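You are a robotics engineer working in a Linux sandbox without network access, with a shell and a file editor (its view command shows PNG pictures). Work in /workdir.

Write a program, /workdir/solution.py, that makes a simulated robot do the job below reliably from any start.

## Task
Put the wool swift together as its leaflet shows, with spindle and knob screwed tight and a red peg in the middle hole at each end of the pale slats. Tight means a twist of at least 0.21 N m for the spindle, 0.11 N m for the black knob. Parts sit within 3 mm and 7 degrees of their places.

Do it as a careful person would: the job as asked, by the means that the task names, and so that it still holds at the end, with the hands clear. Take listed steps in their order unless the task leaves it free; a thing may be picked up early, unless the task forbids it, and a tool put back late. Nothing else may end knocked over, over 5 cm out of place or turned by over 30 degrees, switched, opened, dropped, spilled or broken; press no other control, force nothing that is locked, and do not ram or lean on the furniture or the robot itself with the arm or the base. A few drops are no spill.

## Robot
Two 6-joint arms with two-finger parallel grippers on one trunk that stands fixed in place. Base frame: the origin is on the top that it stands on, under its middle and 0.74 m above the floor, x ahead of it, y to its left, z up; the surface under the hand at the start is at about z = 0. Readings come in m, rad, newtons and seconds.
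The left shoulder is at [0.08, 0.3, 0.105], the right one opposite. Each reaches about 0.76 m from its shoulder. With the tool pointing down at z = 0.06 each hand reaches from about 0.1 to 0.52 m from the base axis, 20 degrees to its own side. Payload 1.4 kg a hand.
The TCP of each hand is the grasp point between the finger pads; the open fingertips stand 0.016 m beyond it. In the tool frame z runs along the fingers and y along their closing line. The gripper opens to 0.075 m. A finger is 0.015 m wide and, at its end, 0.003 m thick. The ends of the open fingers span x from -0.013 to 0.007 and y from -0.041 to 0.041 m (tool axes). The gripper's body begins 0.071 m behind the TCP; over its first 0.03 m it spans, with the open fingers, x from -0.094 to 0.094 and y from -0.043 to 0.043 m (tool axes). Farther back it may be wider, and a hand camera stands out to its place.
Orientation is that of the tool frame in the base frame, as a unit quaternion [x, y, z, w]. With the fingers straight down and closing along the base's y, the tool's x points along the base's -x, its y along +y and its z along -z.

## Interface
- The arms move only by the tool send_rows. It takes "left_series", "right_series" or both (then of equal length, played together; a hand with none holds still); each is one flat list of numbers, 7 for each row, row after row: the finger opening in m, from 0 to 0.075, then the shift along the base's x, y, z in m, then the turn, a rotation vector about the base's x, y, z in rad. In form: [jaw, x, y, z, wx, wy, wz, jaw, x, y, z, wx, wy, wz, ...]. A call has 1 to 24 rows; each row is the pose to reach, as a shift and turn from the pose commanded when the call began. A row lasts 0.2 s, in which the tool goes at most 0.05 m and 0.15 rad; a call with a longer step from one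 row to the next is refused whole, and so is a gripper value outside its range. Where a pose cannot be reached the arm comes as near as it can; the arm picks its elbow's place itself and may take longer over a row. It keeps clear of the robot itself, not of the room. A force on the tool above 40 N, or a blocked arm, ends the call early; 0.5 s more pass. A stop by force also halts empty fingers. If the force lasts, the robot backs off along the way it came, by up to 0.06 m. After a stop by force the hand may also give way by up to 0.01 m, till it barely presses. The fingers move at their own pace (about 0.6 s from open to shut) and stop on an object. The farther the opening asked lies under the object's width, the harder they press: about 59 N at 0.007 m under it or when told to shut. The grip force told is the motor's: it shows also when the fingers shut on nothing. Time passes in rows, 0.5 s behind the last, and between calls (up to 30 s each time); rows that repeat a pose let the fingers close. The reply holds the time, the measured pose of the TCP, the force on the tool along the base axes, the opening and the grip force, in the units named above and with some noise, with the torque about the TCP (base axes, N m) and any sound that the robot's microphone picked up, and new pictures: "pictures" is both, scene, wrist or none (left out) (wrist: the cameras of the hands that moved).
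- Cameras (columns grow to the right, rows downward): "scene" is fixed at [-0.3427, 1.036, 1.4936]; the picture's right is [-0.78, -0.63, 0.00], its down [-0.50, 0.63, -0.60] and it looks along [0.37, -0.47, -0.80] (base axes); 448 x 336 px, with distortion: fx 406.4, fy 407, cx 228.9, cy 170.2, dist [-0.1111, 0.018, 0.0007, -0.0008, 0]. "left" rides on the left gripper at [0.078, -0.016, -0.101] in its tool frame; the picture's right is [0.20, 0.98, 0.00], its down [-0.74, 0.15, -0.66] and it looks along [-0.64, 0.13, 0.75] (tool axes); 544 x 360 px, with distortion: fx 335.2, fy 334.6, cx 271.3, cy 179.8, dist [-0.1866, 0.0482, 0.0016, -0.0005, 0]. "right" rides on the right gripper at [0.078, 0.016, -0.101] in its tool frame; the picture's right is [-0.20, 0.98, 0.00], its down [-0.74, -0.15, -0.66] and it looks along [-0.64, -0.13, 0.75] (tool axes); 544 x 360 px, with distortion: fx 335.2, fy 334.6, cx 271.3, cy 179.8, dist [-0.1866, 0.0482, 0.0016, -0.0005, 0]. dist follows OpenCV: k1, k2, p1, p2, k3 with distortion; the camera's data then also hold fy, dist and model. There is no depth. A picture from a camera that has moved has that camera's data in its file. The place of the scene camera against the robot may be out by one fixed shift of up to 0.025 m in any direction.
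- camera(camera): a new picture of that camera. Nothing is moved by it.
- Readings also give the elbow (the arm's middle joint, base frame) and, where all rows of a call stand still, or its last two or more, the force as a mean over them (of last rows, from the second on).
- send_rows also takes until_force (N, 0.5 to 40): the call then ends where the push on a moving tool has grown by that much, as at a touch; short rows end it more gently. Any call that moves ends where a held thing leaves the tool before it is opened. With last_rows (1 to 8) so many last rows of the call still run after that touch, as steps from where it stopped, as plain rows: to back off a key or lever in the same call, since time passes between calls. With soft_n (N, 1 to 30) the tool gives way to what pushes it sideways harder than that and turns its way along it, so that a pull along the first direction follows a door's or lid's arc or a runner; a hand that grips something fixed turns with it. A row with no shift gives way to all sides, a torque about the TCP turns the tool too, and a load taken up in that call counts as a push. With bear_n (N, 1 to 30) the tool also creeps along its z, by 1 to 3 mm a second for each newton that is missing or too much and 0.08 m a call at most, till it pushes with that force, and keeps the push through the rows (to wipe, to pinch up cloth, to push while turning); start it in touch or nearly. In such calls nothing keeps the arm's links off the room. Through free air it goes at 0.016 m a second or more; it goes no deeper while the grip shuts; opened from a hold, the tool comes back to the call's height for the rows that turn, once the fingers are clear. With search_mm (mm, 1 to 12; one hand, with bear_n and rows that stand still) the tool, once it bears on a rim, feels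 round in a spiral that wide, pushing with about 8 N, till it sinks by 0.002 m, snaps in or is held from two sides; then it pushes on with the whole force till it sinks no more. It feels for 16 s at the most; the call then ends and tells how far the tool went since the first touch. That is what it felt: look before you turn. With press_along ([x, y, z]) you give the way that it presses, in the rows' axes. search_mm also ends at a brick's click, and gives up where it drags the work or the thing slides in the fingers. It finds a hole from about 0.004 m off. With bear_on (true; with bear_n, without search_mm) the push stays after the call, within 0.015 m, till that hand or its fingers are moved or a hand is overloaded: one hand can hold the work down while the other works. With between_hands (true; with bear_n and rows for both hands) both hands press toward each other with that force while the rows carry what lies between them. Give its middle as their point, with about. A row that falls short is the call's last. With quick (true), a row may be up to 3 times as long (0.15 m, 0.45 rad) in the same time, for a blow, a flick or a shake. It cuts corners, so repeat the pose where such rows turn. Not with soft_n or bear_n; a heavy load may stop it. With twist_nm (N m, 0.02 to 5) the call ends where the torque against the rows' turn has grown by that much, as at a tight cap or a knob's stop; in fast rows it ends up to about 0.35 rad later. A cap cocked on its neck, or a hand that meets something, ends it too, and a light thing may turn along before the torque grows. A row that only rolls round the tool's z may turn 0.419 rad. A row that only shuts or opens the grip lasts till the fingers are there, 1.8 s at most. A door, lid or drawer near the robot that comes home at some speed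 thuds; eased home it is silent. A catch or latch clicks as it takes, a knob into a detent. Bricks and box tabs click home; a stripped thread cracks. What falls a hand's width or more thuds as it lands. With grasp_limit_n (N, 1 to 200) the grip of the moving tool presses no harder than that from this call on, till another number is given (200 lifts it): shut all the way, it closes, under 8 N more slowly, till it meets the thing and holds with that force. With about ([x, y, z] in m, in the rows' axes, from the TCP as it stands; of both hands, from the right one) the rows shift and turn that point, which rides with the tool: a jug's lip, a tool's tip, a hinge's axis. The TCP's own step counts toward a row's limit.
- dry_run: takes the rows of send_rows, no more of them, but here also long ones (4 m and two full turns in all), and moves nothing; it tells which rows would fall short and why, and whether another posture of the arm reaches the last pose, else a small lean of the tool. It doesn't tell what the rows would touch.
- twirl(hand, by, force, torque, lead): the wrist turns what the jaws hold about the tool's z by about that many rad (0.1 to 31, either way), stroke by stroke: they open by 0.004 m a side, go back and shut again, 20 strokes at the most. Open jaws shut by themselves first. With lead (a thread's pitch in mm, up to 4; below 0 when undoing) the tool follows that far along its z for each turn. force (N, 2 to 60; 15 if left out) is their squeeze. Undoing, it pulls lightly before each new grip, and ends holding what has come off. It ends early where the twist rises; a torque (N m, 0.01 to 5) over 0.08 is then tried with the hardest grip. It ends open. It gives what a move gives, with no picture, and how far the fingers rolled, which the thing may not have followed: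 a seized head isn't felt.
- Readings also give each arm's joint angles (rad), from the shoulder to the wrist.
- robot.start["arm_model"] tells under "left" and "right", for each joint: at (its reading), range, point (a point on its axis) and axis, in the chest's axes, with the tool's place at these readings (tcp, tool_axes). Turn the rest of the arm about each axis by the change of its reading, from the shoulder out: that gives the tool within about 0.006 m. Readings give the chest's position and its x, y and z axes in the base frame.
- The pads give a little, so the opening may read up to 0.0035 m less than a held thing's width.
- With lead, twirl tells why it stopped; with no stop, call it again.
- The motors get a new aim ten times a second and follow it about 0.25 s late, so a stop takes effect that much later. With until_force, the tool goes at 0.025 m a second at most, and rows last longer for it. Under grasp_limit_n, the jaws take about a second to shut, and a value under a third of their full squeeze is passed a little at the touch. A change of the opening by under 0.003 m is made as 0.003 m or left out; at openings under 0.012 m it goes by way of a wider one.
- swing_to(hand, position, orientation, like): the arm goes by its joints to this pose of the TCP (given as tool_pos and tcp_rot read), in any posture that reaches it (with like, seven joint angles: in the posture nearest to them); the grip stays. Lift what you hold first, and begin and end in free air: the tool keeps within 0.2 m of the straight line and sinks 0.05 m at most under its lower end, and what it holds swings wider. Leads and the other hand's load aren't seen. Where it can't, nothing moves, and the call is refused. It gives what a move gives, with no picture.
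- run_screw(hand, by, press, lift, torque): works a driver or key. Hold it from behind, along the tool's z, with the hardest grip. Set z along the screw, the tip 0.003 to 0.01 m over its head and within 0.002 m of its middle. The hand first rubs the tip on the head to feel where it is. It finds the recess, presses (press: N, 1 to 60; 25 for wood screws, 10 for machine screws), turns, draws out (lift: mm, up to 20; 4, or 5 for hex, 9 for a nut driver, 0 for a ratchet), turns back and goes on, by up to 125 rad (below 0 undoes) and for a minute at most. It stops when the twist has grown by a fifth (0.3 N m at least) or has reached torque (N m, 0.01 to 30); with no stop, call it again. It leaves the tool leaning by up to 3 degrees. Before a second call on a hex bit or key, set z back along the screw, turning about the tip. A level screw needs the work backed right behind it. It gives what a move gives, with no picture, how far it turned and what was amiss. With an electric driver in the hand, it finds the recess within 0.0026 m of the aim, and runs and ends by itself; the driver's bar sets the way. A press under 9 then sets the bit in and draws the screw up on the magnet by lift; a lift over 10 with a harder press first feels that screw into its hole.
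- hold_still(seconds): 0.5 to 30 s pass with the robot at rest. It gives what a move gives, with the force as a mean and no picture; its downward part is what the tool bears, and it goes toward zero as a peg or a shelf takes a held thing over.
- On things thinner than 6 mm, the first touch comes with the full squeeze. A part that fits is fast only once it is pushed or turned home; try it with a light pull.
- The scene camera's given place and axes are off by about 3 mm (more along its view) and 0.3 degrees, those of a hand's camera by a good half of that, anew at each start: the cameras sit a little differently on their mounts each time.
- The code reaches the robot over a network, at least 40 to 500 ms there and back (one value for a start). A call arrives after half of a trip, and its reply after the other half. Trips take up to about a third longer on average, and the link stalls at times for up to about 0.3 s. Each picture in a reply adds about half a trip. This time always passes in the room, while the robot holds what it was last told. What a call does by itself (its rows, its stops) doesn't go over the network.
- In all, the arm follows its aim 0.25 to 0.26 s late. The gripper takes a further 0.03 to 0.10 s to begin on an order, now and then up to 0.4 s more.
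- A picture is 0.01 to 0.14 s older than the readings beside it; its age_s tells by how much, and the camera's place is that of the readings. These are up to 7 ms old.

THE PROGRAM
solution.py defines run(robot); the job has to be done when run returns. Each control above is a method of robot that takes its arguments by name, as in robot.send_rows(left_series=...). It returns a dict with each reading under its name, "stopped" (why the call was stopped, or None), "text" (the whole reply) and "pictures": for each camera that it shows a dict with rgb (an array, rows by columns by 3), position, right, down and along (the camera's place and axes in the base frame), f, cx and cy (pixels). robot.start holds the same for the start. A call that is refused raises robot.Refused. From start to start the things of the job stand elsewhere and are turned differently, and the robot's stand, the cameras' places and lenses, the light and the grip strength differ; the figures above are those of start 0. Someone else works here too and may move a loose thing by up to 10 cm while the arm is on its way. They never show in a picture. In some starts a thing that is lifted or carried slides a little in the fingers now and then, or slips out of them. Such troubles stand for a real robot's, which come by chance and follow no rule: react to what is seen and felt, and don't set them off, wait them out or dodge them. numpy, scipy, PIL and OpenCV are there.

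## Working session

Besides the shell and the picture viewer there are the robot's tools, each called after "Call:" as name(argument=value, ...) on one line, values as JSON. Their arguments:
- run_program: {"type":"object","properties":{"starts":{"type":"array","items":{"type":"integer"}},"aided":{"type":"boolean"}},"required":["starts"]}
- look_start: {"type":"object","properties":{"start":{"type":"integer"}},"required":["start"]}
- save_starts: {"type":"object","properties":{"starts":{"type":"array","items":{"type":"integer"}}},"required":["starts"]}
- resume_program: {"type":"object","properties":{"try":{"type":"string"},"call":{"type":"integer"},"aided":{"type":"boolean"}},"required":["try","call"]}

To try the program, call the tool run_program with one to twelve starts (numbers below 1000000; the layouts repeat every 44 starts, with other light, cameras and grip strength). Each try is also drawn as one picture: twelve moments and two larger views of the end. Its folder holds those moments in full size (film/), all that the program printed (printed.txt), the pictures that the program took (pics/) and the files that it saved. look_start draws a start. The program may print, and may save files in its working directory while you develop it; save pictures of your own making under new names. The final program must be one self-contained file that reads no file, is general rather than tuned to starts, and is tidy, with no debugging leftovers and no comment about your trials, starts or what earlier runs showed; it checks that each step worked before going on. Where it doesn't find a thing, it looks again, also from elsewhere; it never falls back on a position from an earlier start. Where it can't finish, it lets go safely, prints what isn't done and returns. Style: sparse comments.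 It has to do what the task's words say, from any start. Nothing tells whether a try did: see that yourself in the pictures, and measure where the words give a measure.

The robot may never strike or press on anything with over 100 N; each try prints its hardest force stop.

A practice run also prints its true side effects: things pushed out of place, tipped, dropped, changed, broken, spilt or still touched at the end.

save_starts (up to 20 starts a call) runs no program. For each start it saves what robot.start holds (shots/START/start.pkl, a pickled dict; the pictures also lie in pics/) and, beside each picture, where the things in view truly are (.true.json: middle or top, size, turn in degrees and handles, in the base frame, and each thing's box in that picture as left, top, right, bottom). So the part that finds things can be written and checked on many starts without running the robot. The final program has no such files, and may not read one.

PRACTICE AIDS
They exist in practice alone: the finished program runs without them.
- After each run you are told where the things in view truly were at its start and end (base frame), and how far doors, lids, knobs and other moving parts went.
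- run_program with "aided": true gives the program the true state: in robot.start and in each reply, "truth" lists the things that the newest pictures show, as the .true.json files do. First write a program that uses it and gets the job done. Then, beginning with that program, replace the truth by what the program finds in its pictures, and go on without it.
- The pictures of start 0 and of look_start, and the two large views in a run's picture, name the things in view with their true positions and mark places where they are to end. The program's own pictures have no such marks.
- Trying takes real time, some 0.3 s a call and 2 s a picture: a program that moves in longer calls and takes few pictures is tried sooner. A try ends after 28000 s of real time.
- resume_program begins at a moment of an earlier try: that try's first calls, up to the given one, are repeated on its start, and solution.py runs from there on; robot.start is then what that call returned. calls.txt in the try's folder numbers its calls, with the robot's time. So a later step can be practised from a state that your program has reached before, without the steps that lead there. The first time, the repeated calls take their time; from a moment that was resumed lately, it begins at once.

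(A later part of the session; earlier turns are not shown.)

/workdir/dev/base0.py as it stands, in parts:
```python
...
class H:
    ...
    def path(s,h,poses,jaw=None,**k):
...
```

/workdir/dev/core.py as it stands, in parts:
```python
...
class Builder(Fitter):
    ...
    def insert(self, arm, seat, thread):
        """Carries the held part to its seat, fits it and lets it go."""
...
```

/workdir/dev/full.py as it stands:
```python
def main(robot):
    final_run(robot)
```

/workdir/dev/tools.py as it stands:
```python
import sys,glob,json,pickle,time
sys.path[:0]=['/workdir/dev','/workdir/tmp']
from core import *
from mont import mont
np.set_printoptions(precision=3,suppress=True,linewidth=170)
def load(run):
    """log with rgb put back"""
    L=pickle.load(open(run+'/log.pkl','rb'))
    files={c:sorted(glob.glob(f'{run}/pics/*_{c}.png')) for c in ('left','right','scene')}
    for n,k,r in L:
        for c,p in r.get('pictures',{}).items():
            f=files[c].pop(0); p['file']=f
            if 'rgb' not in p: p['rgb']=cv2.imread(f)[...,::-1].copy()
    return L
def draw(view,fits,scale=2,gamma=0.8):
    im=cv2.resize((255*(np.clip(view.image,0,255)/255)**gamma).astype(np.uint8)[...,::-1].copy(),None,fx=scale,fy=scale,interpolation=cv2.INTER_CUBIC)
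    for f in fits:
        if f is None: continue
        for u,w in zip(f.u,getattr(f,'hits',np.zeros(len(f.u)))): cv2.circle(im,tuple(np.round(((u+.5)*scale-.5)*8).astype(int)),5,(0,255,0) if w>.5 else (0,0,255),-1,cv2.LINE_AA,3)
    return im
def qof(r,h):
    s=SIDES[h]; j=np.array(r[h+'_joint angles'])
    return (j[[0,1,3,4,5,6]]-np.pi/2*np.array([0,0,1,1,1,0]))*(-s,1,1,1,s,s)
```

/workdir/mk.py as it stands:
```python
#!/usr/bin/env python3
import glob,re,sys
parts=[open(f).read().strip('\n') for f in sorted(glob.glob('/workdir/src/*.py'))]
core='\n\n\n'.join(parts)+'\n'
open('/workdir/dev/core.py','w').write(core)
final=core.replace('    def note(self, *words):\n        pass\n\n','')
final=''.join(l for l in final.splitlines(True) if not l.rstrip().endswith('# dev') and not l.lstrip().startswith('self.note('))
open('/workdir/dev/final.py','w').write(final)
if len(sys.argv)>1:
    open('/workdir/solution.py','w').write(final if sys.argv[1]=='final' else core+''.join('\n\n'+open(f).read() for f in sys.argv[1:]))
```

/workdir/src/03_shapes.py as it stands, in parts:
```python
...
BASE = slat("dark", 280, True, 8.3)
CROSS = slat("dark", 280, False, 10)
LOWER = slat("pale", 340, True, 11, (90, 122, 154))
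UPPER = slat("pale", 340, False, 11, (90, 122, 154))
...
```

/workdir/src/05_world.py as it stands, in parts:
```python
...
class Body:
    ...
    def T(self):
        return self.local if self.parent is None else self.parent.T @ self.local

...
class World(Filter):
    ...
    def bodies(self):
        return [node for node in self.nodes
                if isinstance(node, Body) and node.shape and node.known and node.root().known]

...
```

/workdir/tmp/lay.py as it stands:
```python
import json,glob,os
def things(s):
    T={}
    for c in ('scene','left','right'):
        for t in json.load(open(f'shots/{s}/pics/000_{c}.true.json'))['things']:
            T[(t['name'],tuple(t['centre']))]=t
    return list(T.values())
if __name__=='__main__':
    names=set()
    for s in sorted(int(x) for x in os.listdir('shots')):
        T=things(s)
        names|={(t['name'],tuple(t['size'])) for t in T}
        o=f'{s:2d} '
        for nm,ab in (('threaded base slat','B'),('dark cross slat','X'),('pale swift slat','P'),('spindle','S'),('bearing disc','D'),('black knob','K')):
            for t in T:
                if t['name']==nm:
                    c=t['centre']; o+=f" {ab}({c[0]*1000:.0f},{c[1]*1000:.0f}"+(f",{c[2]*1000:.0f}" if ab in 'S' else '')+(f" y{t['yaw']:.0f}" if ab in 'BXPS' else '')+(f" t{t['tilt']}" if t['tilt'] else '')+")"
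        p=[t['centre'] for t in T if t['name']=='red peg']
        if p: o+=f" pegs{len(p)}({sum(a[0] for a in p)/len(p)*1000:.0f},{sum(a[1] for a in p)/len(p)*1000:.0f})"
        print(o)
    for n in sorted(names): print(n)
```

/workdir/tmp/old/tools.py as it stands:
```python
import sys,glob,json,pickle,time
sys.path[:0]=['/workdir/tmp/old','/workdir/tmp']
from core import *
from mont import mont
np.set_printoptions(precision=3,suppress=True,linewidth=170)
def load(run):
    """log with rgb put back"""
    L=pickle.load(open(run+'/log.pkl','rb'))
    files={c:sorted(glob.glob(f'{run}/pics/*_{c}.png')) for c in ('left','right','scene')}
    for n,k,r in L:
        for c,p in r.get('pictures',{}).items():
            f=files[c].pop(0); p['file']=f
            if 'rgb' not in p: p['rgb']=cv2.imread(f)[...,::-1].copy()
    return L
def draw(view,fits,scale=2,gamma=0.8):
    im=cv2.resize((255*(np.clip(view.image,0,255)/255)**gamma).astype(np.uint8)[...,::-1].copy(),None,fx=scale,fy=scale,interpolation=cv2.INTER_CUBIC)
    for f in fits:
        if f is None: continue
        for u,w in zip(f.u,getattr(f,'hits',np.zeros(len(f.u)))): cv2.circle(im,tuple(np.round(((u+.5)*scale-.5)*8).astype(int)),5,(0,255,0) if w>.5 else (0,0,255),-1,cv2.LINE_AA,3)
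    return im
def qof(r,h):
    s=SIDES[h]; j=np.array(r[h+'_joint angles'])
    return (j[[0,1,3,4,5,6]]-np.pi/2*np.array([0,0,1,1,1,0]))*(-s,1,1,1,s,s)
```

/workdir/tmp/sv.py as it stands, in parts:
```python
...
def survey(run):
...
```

```bash
cd /workdir && cat src/06_find.py && cat tmp/sv.py
```

```text
# ---------------------------------------------------------------- finding things anew

CELL = 0.004
ASKEW = spread(4, 4)
TABLE = np.stack(np.broadcast_arrays(np.arange(-0.06, 0.76, CELL)[:, None], np.arange(-0.72, 0.84, CELL), 0), -1)
IN_REACH = np.min([norm(TABLE - foot(side), axis=2) for side in SIDES.values()], 0) < 0.72


def stencil(points, yaw):
    """Weights that answer to a patch of this outline, seen from above, and to its surroundings."""
    corners = (points @ turn(Z * yaw).T)[:, 1::-1] / CELL
    half = np.ceil(abs(corners).max(0)).astype(int) + 4
    patch = np.zeros(2 * half[::-1] + 1, np.uint8)
    cv2.fillConvexPoly(patch, cv2.convexHull(np.round((corners + half) * 8).astype(np.int32)), 1, shift=3)
    away = cv2.distanceTransform(1 - patch, cv2.DIST_L2, 3)
    border = (away > 1.2) & (away < 4)
    return (patch / patch.sum() - border / border.sum()).astype(np.float32)


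def guesses(world, shape, rest, views, height=0.0):
    """Places at some height over the table where the colours suggest this shape, the likeliest first."""
    points = apply(rest, shape.edges[shape.edges[:, 13] > 0, :3])
    points = points[points[:, 2] < 0.05]
    size = np.ptp(points, axis=0)[:2]
    yaws = np.arange(0, np.pi, 0.02 / size.max()) if size.max() > 1.3 * size.min() else [0]
    stencils = [(yaw, stencil(points, yaw)) for yaw in (np.arange(-2, 3) * 0.04 if shape is LEAFLET else yaws)]
    found = []
    for view in views:
        P = apply(inv(view.T), TABLE + Z * (height + points[:, 2].mean() * (shape is not LEAFLET)))
        seen = view.shows(P) & (lookup(view.open, view.pixels(P) / 4) > 0.9) & (IN_REACH | (size.max() > 0.2))
        if not seen.any():
            continue
        crop = tuple(slice(i.min(), i.max() + 1) for i in np.nonzero(seen))
        P, seen = P[crop], seen[crop]
        tint = lookup(view.colour(shape.colour), view.pixels(P)) * seen
        for body in world.bodies():
            behind = 2 if body.shape.colour == shape.colour else 1
            tint[tint > 0.2] *= ~hidden(body.shape.solids @ inv(body.T) @ view.T, behind * P[tint > 0.2])
        image = ((tint - 0.4) * seen).astype(np.float32)
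        scores = np.array([cv2.filter2D(image, -1, weights, borderType=cv2.BORDER_CONSTANT) for _, weights in stencils])
        best = scores.max(0)
        found += [(best[i, j], view, flat(*TABLE[crop][i, j, :2], stencils[scores[:, i, j].argmax()][0]))
                  for i, j in zip(*np.nonzero((best == cv2.dilate(best, np.ones((9, 9)))) & (best > 0.28)))]
    return [guess[1:] for guess in sorted(found, key=lambda guess: -guess[0])]


def propped(world, shape, T):
    """The pose T on the table, raised and tilted so that the shape lies on top of the known things."""
    centres, middle, lifts = apply(T, shape.balls[:, :3]), shape.middle(T), np.arange(0, 0.08, 0.002)
    touching = clearance(centres + lifts[:, None, None] * Z, world.boxes([world.leaflet]), shape.balls[:, 3], 0.01) < 0
    needed = (touching * (lifts[:, None] + 0.002)).max(0) - (centres[:, 2] - shape.balls[:, 3])
    slopes = np.array(list(itertools.product(np.arange(-25, 26) * 0.025, repeat=2)))
    heights = (needed - slopes @ (centres - middle)[:, :2].T).max(1)
    best = np.argmin(heights + 0.003 * norm(slopes, axis=1))
    return pose(middle + Z * max(heights[best], 0), between(Z, unit(np.r_[-slopes[best], 1]))) @ pose(-middle) @ T


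def merit(fit):
    """How much a fit speaks for or against a thing being there."""
    if fit is None:
        return 0
    score = np.sqrt(fit.count) * (fit.support - 0.65 - 0.5 * max(0.8 - fit.tint, 0))
    return score if score > 0 else max(score, -3) * ramp(fit.share, 0.15, 0.6)


def vet(world, shape, options, views, first=None, level=True):
    """Fits the likeliest of some poses in one view and hears the others on it: its merit and pose."""
    def fit(view, T, sd):
        A, relative = adjoint(pose(R=T[:3, :3].T)), inv(view.T) @ T
        B = adjoint(inv(relative))
        cov = A @ np.diag(np.square(sd if level else sd + ASKEW)) @ A.T
        cov += B @ view.doubt @ B.T * (0.2 if view is first else 2)
        return match(view, shape, relative, cov, world.hiders(view), world.rng)

    T, score = options[0], 0
    if first:
        best = max((fit(first, T, np.array([0.006, 0.006, 0.001, 0.01, 0.01, 0.12])) for T in options), key=merit)
        if merit(best) <= 0:
            return 0, None
        T, score = first.T @ best.T, merit(best)
        if level:
            nearest = min(options, key=lambda option: norm(option - T))
            spot = first.T[:3, 3] + (T - first.T)[:3, 3] * (nearest - first.T)[2, 3] / (T - first.T)[2, 3]
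            T = pose(spot, between(T[:3, :3] @ nearest[2, :3], Z) @ T[:3, :3])
    return score + sum(merit(fit(view, T, spread(1.5, 1.5))) for view in views if view is not first), T


def candidates(world, shapes, rest, height, views, near, reach):
    """The well-founded poses of shapes of one outline that lie in one way at about one height."""
    tried, turns = [], 1 if abs(rest[2, 2]) > 0.8 else 2 if shapes[0] is PEG or not len(shapes[0].flanks) else 12
    for view, T in guesses(world, shapes[0], rest, views, height):
        close = [good for spot, good in tried if norm(spot - T[:3, 3]) < 0.03]
        if any(close) or len(close) > 1 or len(tried) > 30 or near is not None and norm(T[:2, 3] - near) > reach:
            continue
        options = [T @ flat(0, 0, 2 * np.pi * k / turns) @ rest for k in range(turns)]
        if height:
            lying, options = shapes[0].middle(options[0]), [propped(world, shapes[0], T) for T in options]
            if not max(0.004, height - 0.016) < (shapes[0].middle(options[0]) - lying)[2] < height + 0.016:
                continue
        results = [(*vet(world, shape, options, views, view, not height), shape) for shape in shapes]
        tried.append((T[:3, 3], max(score for score, _, _ in results) > 0.8))
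        yield from ((score - 0.5 * bool(height), T, shape, bool(height)) for score, T, shape in results if score > 0.8)


def find(world, bodies, views, near=None, reach=9.0, fallen=False):
    """Looks for those of the bodies, all of one outline, whose place is not known; fallen ones may lie anyhow."""
    missing = [body for body in bodies if not body.known]
    if not missing:
        return
    shapes = list(dict.fromkeys(body.shape for body in missing))
    ways = list(itertools.product(shapes[0].rests, (0, 0.015, 0.04, 0.065))) if fallen else [(shapes[0].rests[0], 0)]
    ways += [(perch, 0) for perch in shapes[0].perches]
    found = [entry for rest, height in ways for entry in candidates(world, shapes, rest, height, views, near, reach)]
    found.sort(key=lambda entry: (near is not None and 8 * norm(entry[1][:2, 3] - near)) - entry[0])
    world.verdicts = found  # dev
    for _, T, shape, askew in found:
        body = next((body for body in missing if body.shape is shape and not body.known), None)
        overlap = -clearance(apply(T, shape.balls[:, :3]), world.boxes(), shape.balls[:, 3], 0).mean()
        if body and (overlap < (0.002 if len(shape.flanks) else 0.001) or shape is LEAFLET):
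            body.reset(None, T, ON_TABLE + (askew or shape in (SPINDLE, LEAFLET)) * ASKEW)
            world.tidy(body)


def overturned(world, view, body):
    """The pose of a slat or knob if it looks more like lying the other way up, else None."""
    middle = pose(Z * (body.shape.edges[:, 2].max() / 2))
    poses = [body.T, body.T @ middle @ pose(R=turn(X * np.pi)) @ inv(middle)]
    cov, hiders = np.diag(spread(0.5, 0.5) ** 2), world.hiders(view, body)
    fits = [match(view, body.shape, inv(view.T) @ T, cov, hiders, world.rng) for T in poses]
    upright, inverted = (fit.support if fit else 0 for fit in fits)
    world.flip = upright, inverted  # dev
    return poses[1] if inverted > upright + 0.06 else None


def find_fitted(world, body, places, views):
    """Looks for a body in the likeliest of some places, each given as a parent and a pose on it."""
    places = [(parent, local) for parent, local in places if parent.known
              and all(norm((other.T - parent.T @ local)[:3, 3]) > 0.003 for other in world.bodies()
                      if other.shape is body.shape)]
    scores = [vet(world, body.shape, [parent.T @ local], views)[0] for parent, local in places]
    if max(scores, default=0) > 0.8:
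        body.reset(*places[np.argmax(scores)], spread(0.6, 2))


def refind(world, body, views):
    """Looks close by for a thing that is gone from its place on the table."""
    last, body.known = body.T, False
    find(world, [body], views, last[:2, 3], 0.16)
    found, body.known = body.known, True
    if not len(body.shape.flanks):
        body.local = min(spins(body.shape, body.T), key=lambda T: norm(T - last))
    return found


def respin(world, body, view):
    """Looks for a part that has swivelled in the fingers, or for a slat swung round with all that rides on it."""
    start, firm, results = body.local, world.P.copy(), []
    if body.held:
        body.loosen(SLIDE * 1.5, body.parent.T)
    else:
        body.loosen(np.r_[np.zeros(5), 0.12] + PUSH * (body.parent is None))
    for angle in np.arange(-6, 7) * 0.25:
        body.local = pose(R=turn(Y * angle / 2)) @ start if body.held else start @ flat(0, 0, angle)
        score = merit(world.fit(view, body))
        if score > 0.8:
            score += sum(merit(world.fit(view, rider)) for rider in world.bodies() if rider.parent is body)
            results.append((score - abs(angle), body.local))
    body.local = max(results, key=lambda result: result[0], default=(0, start))[1]
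    if not results:
        world.P = firm
    return bool(results)


def survey_clutter(world, views):
    """How high other things stand on the table: the space that no view sees the table through."""
    floor = TABLE[::2, ::2]
    heights = np.zeros(floor.shape[:2])
    i, j = np.indices(heights.shape).reshape(2, -1)
    for z in np.arange(CELL, 0.2, 2 * CELL):
        foreign = np.zeros(len(i))
        for view in views:
            if len(i):
                P = apply(inv(view.T), floor[i, j] + Z * z)
                u = view.pixels(P)[None]
                seen = view.shows(P) & (lookup(view.open, u / 4)[0] > 0.9)
                keep = ~seen | (lookup(view.colour("table"), u)[0] < 0.5)
                i, j, foreign, seen, P = i[keep], j[keep], foreign[keep], seen[keep], P[keep]
                foreign[seen] += ~hidden(world.hiders(view) - (0, 0, 0, 0.008), P[seen] * 2)
        i, j = i[foreign > 0], j[foreign > 0]
        heights[i, j] = z
    return heights


def single_out_pegs(world):
    """Lets the pegs count as things of their own, once the block has been found."""
    if world.block.known and world.block.shape is FULL_BLOCK:
        world.block.shape = BLOCK
        for peg, hole in zip(world.pegs, BLOCK_PEGS):
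            peg.reset(world.block, hole, spread(0.4, 1))


def find_all(world, views):
    """Finds the things group by group; each group tells better where the cameras were for the next."""
    find(world, [world.leaflet], views)
    doubt, seen = world.P.copy(), {view: {world.leaflet: None} for view in views}
    for bodies in ([world.block], [world.base, world.cross], [world.lower, world.upper]):
        find(world, bodies, views)
        world.reconcile(seen, 2)
    # Large corrections leave the filter too sure of itself.
    world.P = 0.99 * world.P + 0.01 * doubt
    world.reconcile({view: {} for view in views}, 1)
    find_fitted(world, world.spindle, [(world.block, BLOCK_SPINDLE)], views)
    for bodies in ([world.spindle], world.discs, [world.knob]):
        find(world, bodies, views)
# replay of the survey on logged runs:  sv.py RUN...
import sys; sys.path.insert(0,'/workdir/dev')
from tools import *
import os
class Replay:
    Refused=Over
    def __init__(s,run):
        L=pickle.load(open(run+'/log.pkl','rb'))[:24]
        files={c:sorted(glob.glob(f'{run}/pics/*_{c}.png')) for c in ('left','right','scene')}
        for n,k,r in L:
            for c,p in r.get('pictures',{}).items(): p['rgb']=cv2.imread(files[c].pop(0))[...,::-1].copy()
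        s.start=L[0][2]; s.L=L[1:22]
    def __getattr__(s,name):
        def call(**k):
            if not s.L: raise Trouble('log over')
            n,_,r=s.L.pop(0); assert n==name,(n,name); return r
        return call
from lay import things
def truth(run):
    s=int(run.split('start')[1])%44
    return things(s if s!=23 else 67)
V=os.environ.get('V')
def survey(run):
    job=Builder(Replay(run)); w=job.world
    job.locate=lambda b:None
    obs=World.observe
    log=[]
    def observe(self,view,*a,**k):
        seen=obs(self,view,*a,**k); log.append(view)
        if V: print(view.arm.name[0],' '.join(f"{'' if b in seen else '!'}{b.name[:3]}:{f.count},{f.support:.2f},{f.surprise:.0f}" for b,f in view.fits.items() if f))
        return seen
    World.observe=observe
    try: job.survey()
    finally: World.observe=obs
    return job,log
if __name__=='__main__':
    for run in sys.argv[1:]:
        t0=time.time(); job,log=survey(run); w=job.world; T=truth(run); out=[]
        for b in w.nodes:
            if isinstance(b,Body) and b.shape and b.shape not in (PEG,LEAFLET):
                if not b.known: out.append(b.name[:3]+':MISSING'); continue
                p=b.shape.middle(b.T) if b.shape is not SPINDLE else apply(b.T,Z*0.044)
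                key={'bas':'threaded','cro':'dark cross','low':'pale','upp':'pale','spi':'spindle','kno':'knob','dis':'disc','blo':'block'}[b.name[:3]]
                d=min([norm(np.array(o['centre'][:2])-p[:2]) for o in T if key in o['name'] and (key!='pale' or (o['tilt']>90)==(b is w.upper))],default=np.nan)
                out.append(f'{b.name[:3]}:{d*1000:.0f}')
        chi=[round(float(norm(a.errors[:36]/np.maximum(a.SPREAD[:36],1e-6))),1) for a in w.arms]
        # residual check: how well everything fits afterwards
        last=w.reply; bad=tot=0
        for view in dict.fromkeys(log):
            w.recall(*view.moment); w.situate(view)
            for b in w.bodies():
                if b.shape is not LEAFLET and view.shows(apply(inv(view.T)@b.T,b.shape.balls[:,:3])).any():
                    f=w.fit(view,b)
                    if f and f.count>60: tot+=1; bad+=f.support<0.7
        print(run[5:],' '.join(out),'chi',chi,f'bad {bad}/{tot}',f'{time.time()-t0:.0f}s',flush=True)
```

```bash
cd /workdir && ./mk.py dev/harness.py dev/full.py && V=1 OMP_NUM_THREADS=1 python3 tmp/sv.py runs/031_start113 | cut -c1-200 | tail -70; cat src/03_shapes.py | sed -n 60,236p
```

```text
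l 
r 
l 
r 
l 
r 
l 
r 
l 
l !cro:274,0.71,7 !bas:254,0.83,1
l bas:252,0.91,0 cro:104,1.00,1
r cro:310,0.83,1 bas:93,1.00,4
l cro:172,0.85,3 bas:87,0.74,1
l bas:143,0.73,1
l cro:96,0.81,1
r 
r 
r 
r 
l 
r 
l cro:280,0.72,1 bas:254,0.82,1
l 
r 
l 
l 
l 
r 
r 
r 
r 
l 
r 
l !upp:451,0.74,1 low:241,0.99,0
l low:458,0.81,2 !upp:55,0.70,0
l upp:416,0.85,0 low:153,0.79,0
l upp:233,0.77,1 low:62,0.81,0
r 
r 
l 
r 
r 
r 
l 
r 
l upp:451,0.74,1
l upp:90,0.83,0
l 
l 
r 
r 
l 
r 
r 
r 
l 
r 
l upp:416,0.85,0 cro:282,0.72,1 bas:254,0.83,0 low:151,0.79,0
l low:458,0.82,1 bas:252,0.91,9 cro:106,1.00,0 lea:86,0.92,3 upp:90,0.85,2
l upp:451,0.74,1 low:241,0.98,2 bas:141,0.76,2
r cro:307,0.83,1 bas:93,1.00,3 lea:65,0.88,5
l upp:233,0.78,0 cro:172,0.84,1 bas:87,0.75,1 low:62,0.83,0 lea:53,1.00,4
l blo:697,0.91,0 lea:37,1.00,1
r blo:516,0.95,1 lea:45,1.00,3
r blo:486,0.90,0
l cro:96,0.79,0 lea:71,1.00,1
r blo:82,0.98,0
r 
r 
031_start113 bas:186 cro:188 low:1 upp:1 spi:2 kno:1 dis:1 dis:1 blo:1 chi [5.2, 3.8] bad 0/43 26s
    def rolled(self, degrees):
        """The pose, rolled about x, in which it just touches the table."""
        R = turn(X * degrees * DEG)
        points = self.edges[:, :3] @ R.T
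        return pose((0, -points[:, 1].mean(), -points[:, 2].min()), R)

    def settled(self, T):
        """The pose that it falls into when it is let go at the pose T, just over the table."""
        rest = min(self.rests, key=lambda rest: abs(np.arccos(rest[2, 2]) - np.arccos(np.clip(T[2, 2], -1, 1))))
        up = unit(T[2, :3] * (1, 1, 0)) * norm(rest[2, :2]) + Z * rest[2, 2]
        level = pose(R=between(T[:3, :3] @ up, Z) @ T[:3, :3])
        return pose((self.middle(T) - self.middle(level)) * (1, 1, 0) + Z * rest[2, 3]) @ level

    def middle(self, T):
        return apply(T, self.balls[:, :3].mean(0))

    def placed(self, T=np.eye(4)):
        return [(inv(T @ pose(box[:3])), box[3:6], box[6]) for box in self.boxes]

    def outline(self, eye):
        """The edge samples that face the eye, and which of them lie on the silhouette."""
        rows = [self.edges]
        r, z, nr, nz, tinted, faceted = self.flanks.T
        c = (nr * r - nz * (eye[2] - z)) / (nr * np.hypot(*eye[:2]) + 1e-12)
        for way in (-1, 1):
            a = np.arctan2(eye[1], eye[0]) + way * np.arccos(np.clip(c, -1, 1))
            out = np.c_[np.cos(a), np.sin(a), 0 * a]
            normal = out * nr[:, None] + np.outer(nz, Z)
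            rows.append(np.c_[out * r[:, None] + np.outer(z, Z), np.outer(nr, Z) - out * nz[:, None],
                              normal, normal, 0 * a, tinted, faceted][abs(c) < 0.95])
        E = np.vstack(rows)
        sight = unit(eye - E[:, :3])
        a, b = (sight * E[:, 6:9]).sum(1), (sight * E[:, 9:12]).sum(1)
        rim = (a * b < 0) | (np.arange(len(E)) >= len(self.edges))
        keep = np.where(E[:, 12] > 0, np.maximum(a, b) > 0.08, rim)
        return E[keep], rim[keep]


class Rack(Shape):
    """A shape with pins standing in it, as one thing; alone, a pin is easily taken for the next."""

    def __init__(self, holder, pin, holes):
        self.holder, self.pin, self.spots = holder, pin, [hole[:3, 3] for hole in holes]
        boxes = [holder.boxes] + [pin.boxes + np.r_[spot, np.zeros(4)] for spot in self.spots]
        super().__init__(holder.colour, np.vstack(boxes) / MM)
        self.edges, self.perches = holder.edges, [flat(0, 0, np.pi)]

    def outline(self, eye):
        parts = [self.holder.outline(eye)]
        for spot in self.spots:
            E, rim = self.pin.outline(eye - spot)
            E[:, :3], E[:, 13] = E[:, :3] + spot, 0
            parts.append((E, rim))
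        return map(np.concatenate, zip(*parts))


def clearance(points, boxes, radii=0.0, limit=9.0):
    """The distance from balls to the nearest box, up to a limit; a box is its inverse pose, half size and radius."""
    P = np.ascontiguousarray(points.reshape(-1, 3).T, np.float32)
    radii = np.broadcast_to(radii, points.shape[:-1]).astype(np.float32).ravel()
    nearest, low, high = np.full(len(radii), limit, np.float32), P - radii - limit, P + radii + limit
    for Ti, half, r in boxes:
        middle, size = -Ti[:3, 3] @ Ti[:3, :3], half @ abs(Ti[:3, :3])
        least, most = np.float32([middle - size, middle + size])[..., None]
        i = np.flatnonzero(((low < most) & (high > least)).all(0))
        if len(i):
            x, y, z = abs(Ti[:3, :3] @ P[:, i] + Ti[:3, 3:]) - (half - (r, r, 0))[:, None]
            d = np.sqrt(np.maximum(x, 0) ** 2 + np.maximum(y, 0) ** 2) + np.minimum(np.maximum(x, y), 0) - r
            d = np.sqrt(np.maximum(d, 0) ** 2 + np.maximum(z, 0) ** 2) + np.minimum(np.maximum(d, z), 0)
            nearest[i] = np.minimum(nearest[i], d - radii[i])
    return nearest.reshape(points.shape[:-1])


def slat(colour, length, notch_up, bore, holes=()):
    h, n = length / 2, 17.6
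    low = 0 if notch_up else 9
    shape = Shape(colour, [(s * (h + n) / 2, 0, 9, (h - n) / 2, 17, 9, 0) for s in (-1, 1)]
                  + [(0, 0, low + 4.5, n, 17, 4.5, 0)])
    section = [(-h, 0), (h, 0), (h, 18), (n, 18), (n, 9), (-n, 9), (-n, 18), (-h, 18)]
    shape.prism(section if notch_up else [(x, 18 - z) for x, z in section[::-1]], 17)
    shape.hole(0, 0, low + 9, bore / 2)
    shape.hole(0, 0, low, bore / 2, -1)
    for x in holes:
        for side, up in itertools.product((-1, 1), (-1, 1)):
            shape.hole(side * x, 0, 9 + 9 * up, 5.5, up)
    shape.rests += [shape.rolled(90), shape.rolled(180)]
    shape.tips = [shape.rolled(35), raised(shape.rolled(111), 0.012)]
    return shape


def turned(colour, profile, barrels, steel=0, faceted=99):
    """A round part from its profile (radius, height) and barrels (radius, bottom, top)."""
    shape = Shape(colour, [(0, 0, (a + b) / 2, r, r, (b - a) / 2, r) for r, a, b in barrels])
    points = np.array(profile, float)
    steps = np.diff(points, axis=0)
    normals = unit(steps[:, ::-1] * (1, -1))
    for i in range(1, len(steps)):
        r, z = points[i]
        flags = (r > steel, r > faceted)
        if steps[i] @ normals[i - 1] < 0:
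            shape.ring(0, 0, z, r, normals[i - 1], normals[i], (normals[i] @ normals[i - 1] < 0.5, *flags))
        n = round(steps[i, 1] / 2)
        rows = [(*(points[i] + steps[i] * (k + 0.5) / n) * MM, *normals[i], *flags) for k in range(n)]
        shape.flanks = np.vstack([shape.flanks] + rows)
    return shape


def fingers(gap):
    """The edges of the fingers that their own camera sees."""
    shape = Shape("black", [])
    for s in (-1, 1):
        pad, tip, neck, root, knee, heel = (np.array(
            [(6.23, 1.7, 15.63), (6.23, 2.8, 15.63), (6.23, 7.6, -11.67), (6.23, 21.47, -45),
             (-23, 1.06, -1), (-42.54, 1.06, -30)]) + Y * gap / MM / 2) * (1, s, 1)
        shape.line(pad, (pad + tip) / 2, X, Z, 0.2)
        shape.line(tip + 0.06 * (neck - tip), neck, X, Y * s, 1.5)
        shape.line(neck, root, X, Y * s, 1.5)
        shape.line(knee, heel, -Y * s, -X, 1.5)
    return shape


def hand_solids(gap):
    """What the gripper hides from its own camera."""
    tip = [(7, 0, 17), (-5, 0, 17), (7, 3.7, 17)]
    neck = [(7, 8.4, -11), (-31, 0, -11), (7, 0, -11), (-31, 5, -11)]
    root = [(7, 24.5, -50), (7, 25, -70), (7, 0, -70), (-65, 0, -62), (-65, 15, -62), (-65, 0, -70)]
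    lumps = [(np.array(lump) * MM + Y * gap / 2) * (1, s, 1)
             for s in (-1, 1) for lump in (tip + neck, neck + root)]
    lumps.append(np.array(list(itertools.product((-90, 8), (-65, 65), (-61, -90)))) * MM)
    return np.array([np.resize(np.unique(ConvexHull(lump).equations.round(6), axis=0), (14, 4))
                     for lump in lumps])


BASE = slat("dark", 280, True, 8.3)
CROSS = slat("dark", 280, False, 10)
LOWER = slat("pale", 340, True, 11, (90, 122, 154))
UPPER = slat("pale", 340, False, 11, (90, 122, 154))
SPINDLE = turned("dark", [(0, 0), (2.8, 0), (3.8, 1.2), (3.8, 15), (14.7, 15), (15.7, 16), (15.7, 40), (14.7, 41),
                          (5, 41), (5, 77), (3.9, 78), (3.9, 86.8), (2.8, 88), (0, 88)],
                 [(4, 0, 15), (16, 15, 41), (5, 41, 78), (4, 78, 88)], steel=6, faceted=14)
DISC = turned("white", [(0, 0), (20, 0), (20, 9), (0, 9)], [(20, 0, 9)])
DISC.hole(0, 0, 9, 5.5)
DISC.hole(0, 0, 0, 5.5, -1)
KNOB = turned("black", [(0, 0), (11, 0), (11, 12.3), (15.7, 12.3), (15.7, 26), (14, 28), (0, 28)],
              [(11, 0, 12.3), (15.7, 12.3, 26.5)], faceted=13)
KNOB.hole(0, 0, 0, 4.2, -1)
PEG = turned("red", [(0, 0), (3.3, 0), (4.9, 2.5), (4.9, 16), (8.4, 16), (8.4, 94.5), (10.8, 99.5), (9.7, 106.3),
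                     (6.5, 109), (0, 110)], [(5, 0, 16), (8.4, 16, 109), (10.5, 99, 106)])
BLOCK = Shape("pale", [(0, 0, 13, 80, 52, 13, 0)]).prism([(-80, 0), (80, 0), (80, 26), (-80, 26)], 52)
BLOCK_PEGS = [flat(x * MM, y * MM, 0, 10 * MM) for x in (1.5, 58.5) for y in (-30, 30)]
BLOCK_SPINDLE = flat(-56 * MM, 0, 0, 11 * MM)
FULL_BLOCK = Rack(BLOCK, PEG, BLOCK_PEGS)
LEAFLET = Shape("white", [(70, 0, 148.5, 70, 210, 148.5, 0)])
for ends, outward in (([(0, -210, 0), (0, 210, 0)], -Z), ([(0, -210, 297), (0, 210, 297)], Z),
                      ([(0, -210, 0), (0, -210, 297)], -Y), ([(0, 210, 0), (0, 210, 297)], Y)):
    LEAFLET.line(*np.array(ends, float), -X, unit(X + 0.2 * outward), 8)


def lying(height, middle, slope=0.0):
    return pose(Z * height * MM, turn(Y * (np.pi / 2 - slope))) @ pose(-Z * middle * MM)


LEAFLET.rests = [pose(R=turn(Y * 26.8 * DEG))]
SPINDLE.rests, SPINDLE.perches = [lying(16, 28)], [pose(Z * 11 * MM)]
PEG.rests, PEG.tips = [lying(9.6, 62, 0.035)], [lying(18, 62)]
KNOB.rests += [KNOB.rolled(69), KNOB.rolled(90), KNOB.rolled(180)]
KNOB.tips = [KNOB.rolled(14), KNOB.rolled(102)]
DISC.rests, DISC.tips = [np.eye(4), DISC.rolled(90)], [DISC.rolled(40)]

UPPER_ARM = Shape(None, [(0, 0, -110, 40, 45, 150, 30)])
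FOREARM = Shape(None, [(-125, 0, -5, 165, 42, 45, 0)])
HAND = Shape(None, [(-44, 0, -150, 45, 45, 70, 45), (-44, 0, -75, 54, 62, 32, 0), (-25, 0, -14, 33, 52, 30, 0)])
HAND_CAMERA = Shape(None, [(45, 0, -110, 55, 35, 20, 0)])
STAND = Shape(None, [(0, 0, 40, 60, 60, 40, 60), (-15, 0, 400, 45, 45, 400, 45)]
              + [box for y in (-300, 300) for box in ((60, y, 6, 37, 101, 6, 0), (62, y, 70, 50, 50, 70, 50))])
# The robot refuses to take a hand, or what it holds, any nearer to the feet of its arms.
GUARDED = Shape(None, [box for y in (-300, 300) for box in ((59, y, 34, 44, 111, 34, 15), (62, y, 90, 66, 66, 90, 66))])
```

```bash
cd /workdir && cat > tmp/v1.py <<'E'
import sys; sys.path.insert(0,'/workdir/tmp'); sys.path.insert(0,'/workdir/dev')
import sv, core
from tools import *
f=core.find
def find(world,bodies,views,*a,**k):
    f(world,bodies,views,*a,**k)
    if bodies[0].shape in (BASE,LOWER):
        names={BASE:'BASE',CROSS:'CROSS',LOWER:'LOW',UPPER:'UP'}
        print(sys.argv[1][5:],[(round(s,1),names[sh],(T[:2,3]*1000).round().astype(int).tolist()) for s,T,sh,_ in world.verdicts[:8]])
core.find=find
job,log=sv.survey(sys.argv[1])
E
OMP_NUM_THREADS=1 python3 tmp/v1.py runs/031_start113; OMP_NUM_THREADS=1 python3 tmp/v1.py runs/030_start69; head -30 runs/031_start113/dbg.txt | cut -c1-200; ls runs/031_start113/pics | head -20; cat vw
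```

```text
031_start113 [(np.float64(14.5), 'CROSS', [320, 210]), (np.float64(13.7), 'CROSS', [351, 389]), (np.float64(13.6), 'BASE', [320, 210]), (np.float64(10.9), 'BASE', [351, 389])]
031_start113 [(np.float64(15.1), 'LOW', [296, 467]), (np.float64(13.8), 'LOW', [295, 466]), (np.float64(12.7), 'UP', [295, 467]), (np.float64(12.3), 'UP', [459, 575]), (np.float64(11.8), 'UP', [295, 466]), (np.float64(9.2), 'LOW', [459, 575])]
030_start69 [(np.float64(17.0), 'CROSS', [353, 390]), (np.float64(13.9), 'BASE', [352, 390]), (np.float64(12.4), 'BASE', [318, 210]), (np.float64(10.2), 'CROSS', [317, 210])]
030_start69 [(np.float64(14.8), 'LOW', [295, 467]), (np.float64(14.0), 'LOW', [293, 467]), (np.float64(12.9), 'UP', [458, 576]), (np.float64(12.7), 'UP', [458, 576]), (np.float64(10.8), 'UP', [293, 467]), (np.float64(10.6), 'UP', [295, 468]), (np.float64(10.0), 'LOW', [458, 576]), (np.float64(9.9), 'LOW', [458, 575])]
 21    31 v1 r 
 21    31 v2 l !blo:260,0.77,0.8,2 !peg:88,0.36,0.0,5 !peg:75,0.23,0.0,22 Mpeg:92,0.92,1.0,3
 21    31 v3 r 
 21    31 v4 r 
 21    31 v5 r 
 21    31 v6 l !blo:80,0.26,0.0,1
 21    31 v7 l 
 21    31 v8 l 
 21    31 v9 r 
 21    31 v10 l 
 21    31 v11 r 
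 21    31 v12 l 
 21    31 v13 r 
 21    31 v14 l !blo:259,0.44,0.6,6 !peg:103,0.18,0.0,0 !peg:78,0.37,0.0,3
 21    31 v15 r 
 21    31 v16 r 
 21    31 v17 r 
 21    31 v18 l !blo:81,0.27,0.0,0
 21    31 v19 l 
 21    31 v20 l 
 21    31 v21 r 
 21    31 v22 l 
 21    31 v23 r 
 21    31 v24 l 
 21    31 v25 l 
 21    31 v26 r bas:339,0.83,0.7,25 Mcro:91,0.99,0.7,9
 21    31 v27 l !blo:258,0.46,0.6,6 !peg:64,0.50,0.4,58 !peg:100,0.21,0.0,0
 21    31 v28 l Mbas:103,1.00,0.6,4
 21    31 v29 l cro:88,0.72,0.8,1
 21    31 v30 l Mbas:95,0.94,0.8,4
000_left.json
000_left.png
000_right.json
000_right.png
000_scene.json
000_scene.png
005_left.json
005_left.png
006_right.json
006_right.png
008_left.json
008_left.png
009_right.json
009_right.png
013_left.json
013_left.png
014_right.json
014_right.png
017_left.json
017_left.png
#!/usr/bin/env python3
# vw run cols scale n...
import sys,glob; sys.path.insert(0,'/workdir/tmp')
import cv2; from mont import mont
d=sorted(glob.glob(f'/workdir/runs/{sys.argv[1]}*'))[-1]; s=float(sys.argv[3])
cv2.imwrite('/workdir/tmp/a.png',mont([cv2.resize(cv2.imread(f'{d}/v{int(n):03d}.jpg'),None,fx=s/2,fy=s/2,interpolation=cv2.INTER_AREA) for n in sys.argv[4:]],int(sys.argv[2]),labels=sys.argv[4:]))
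```

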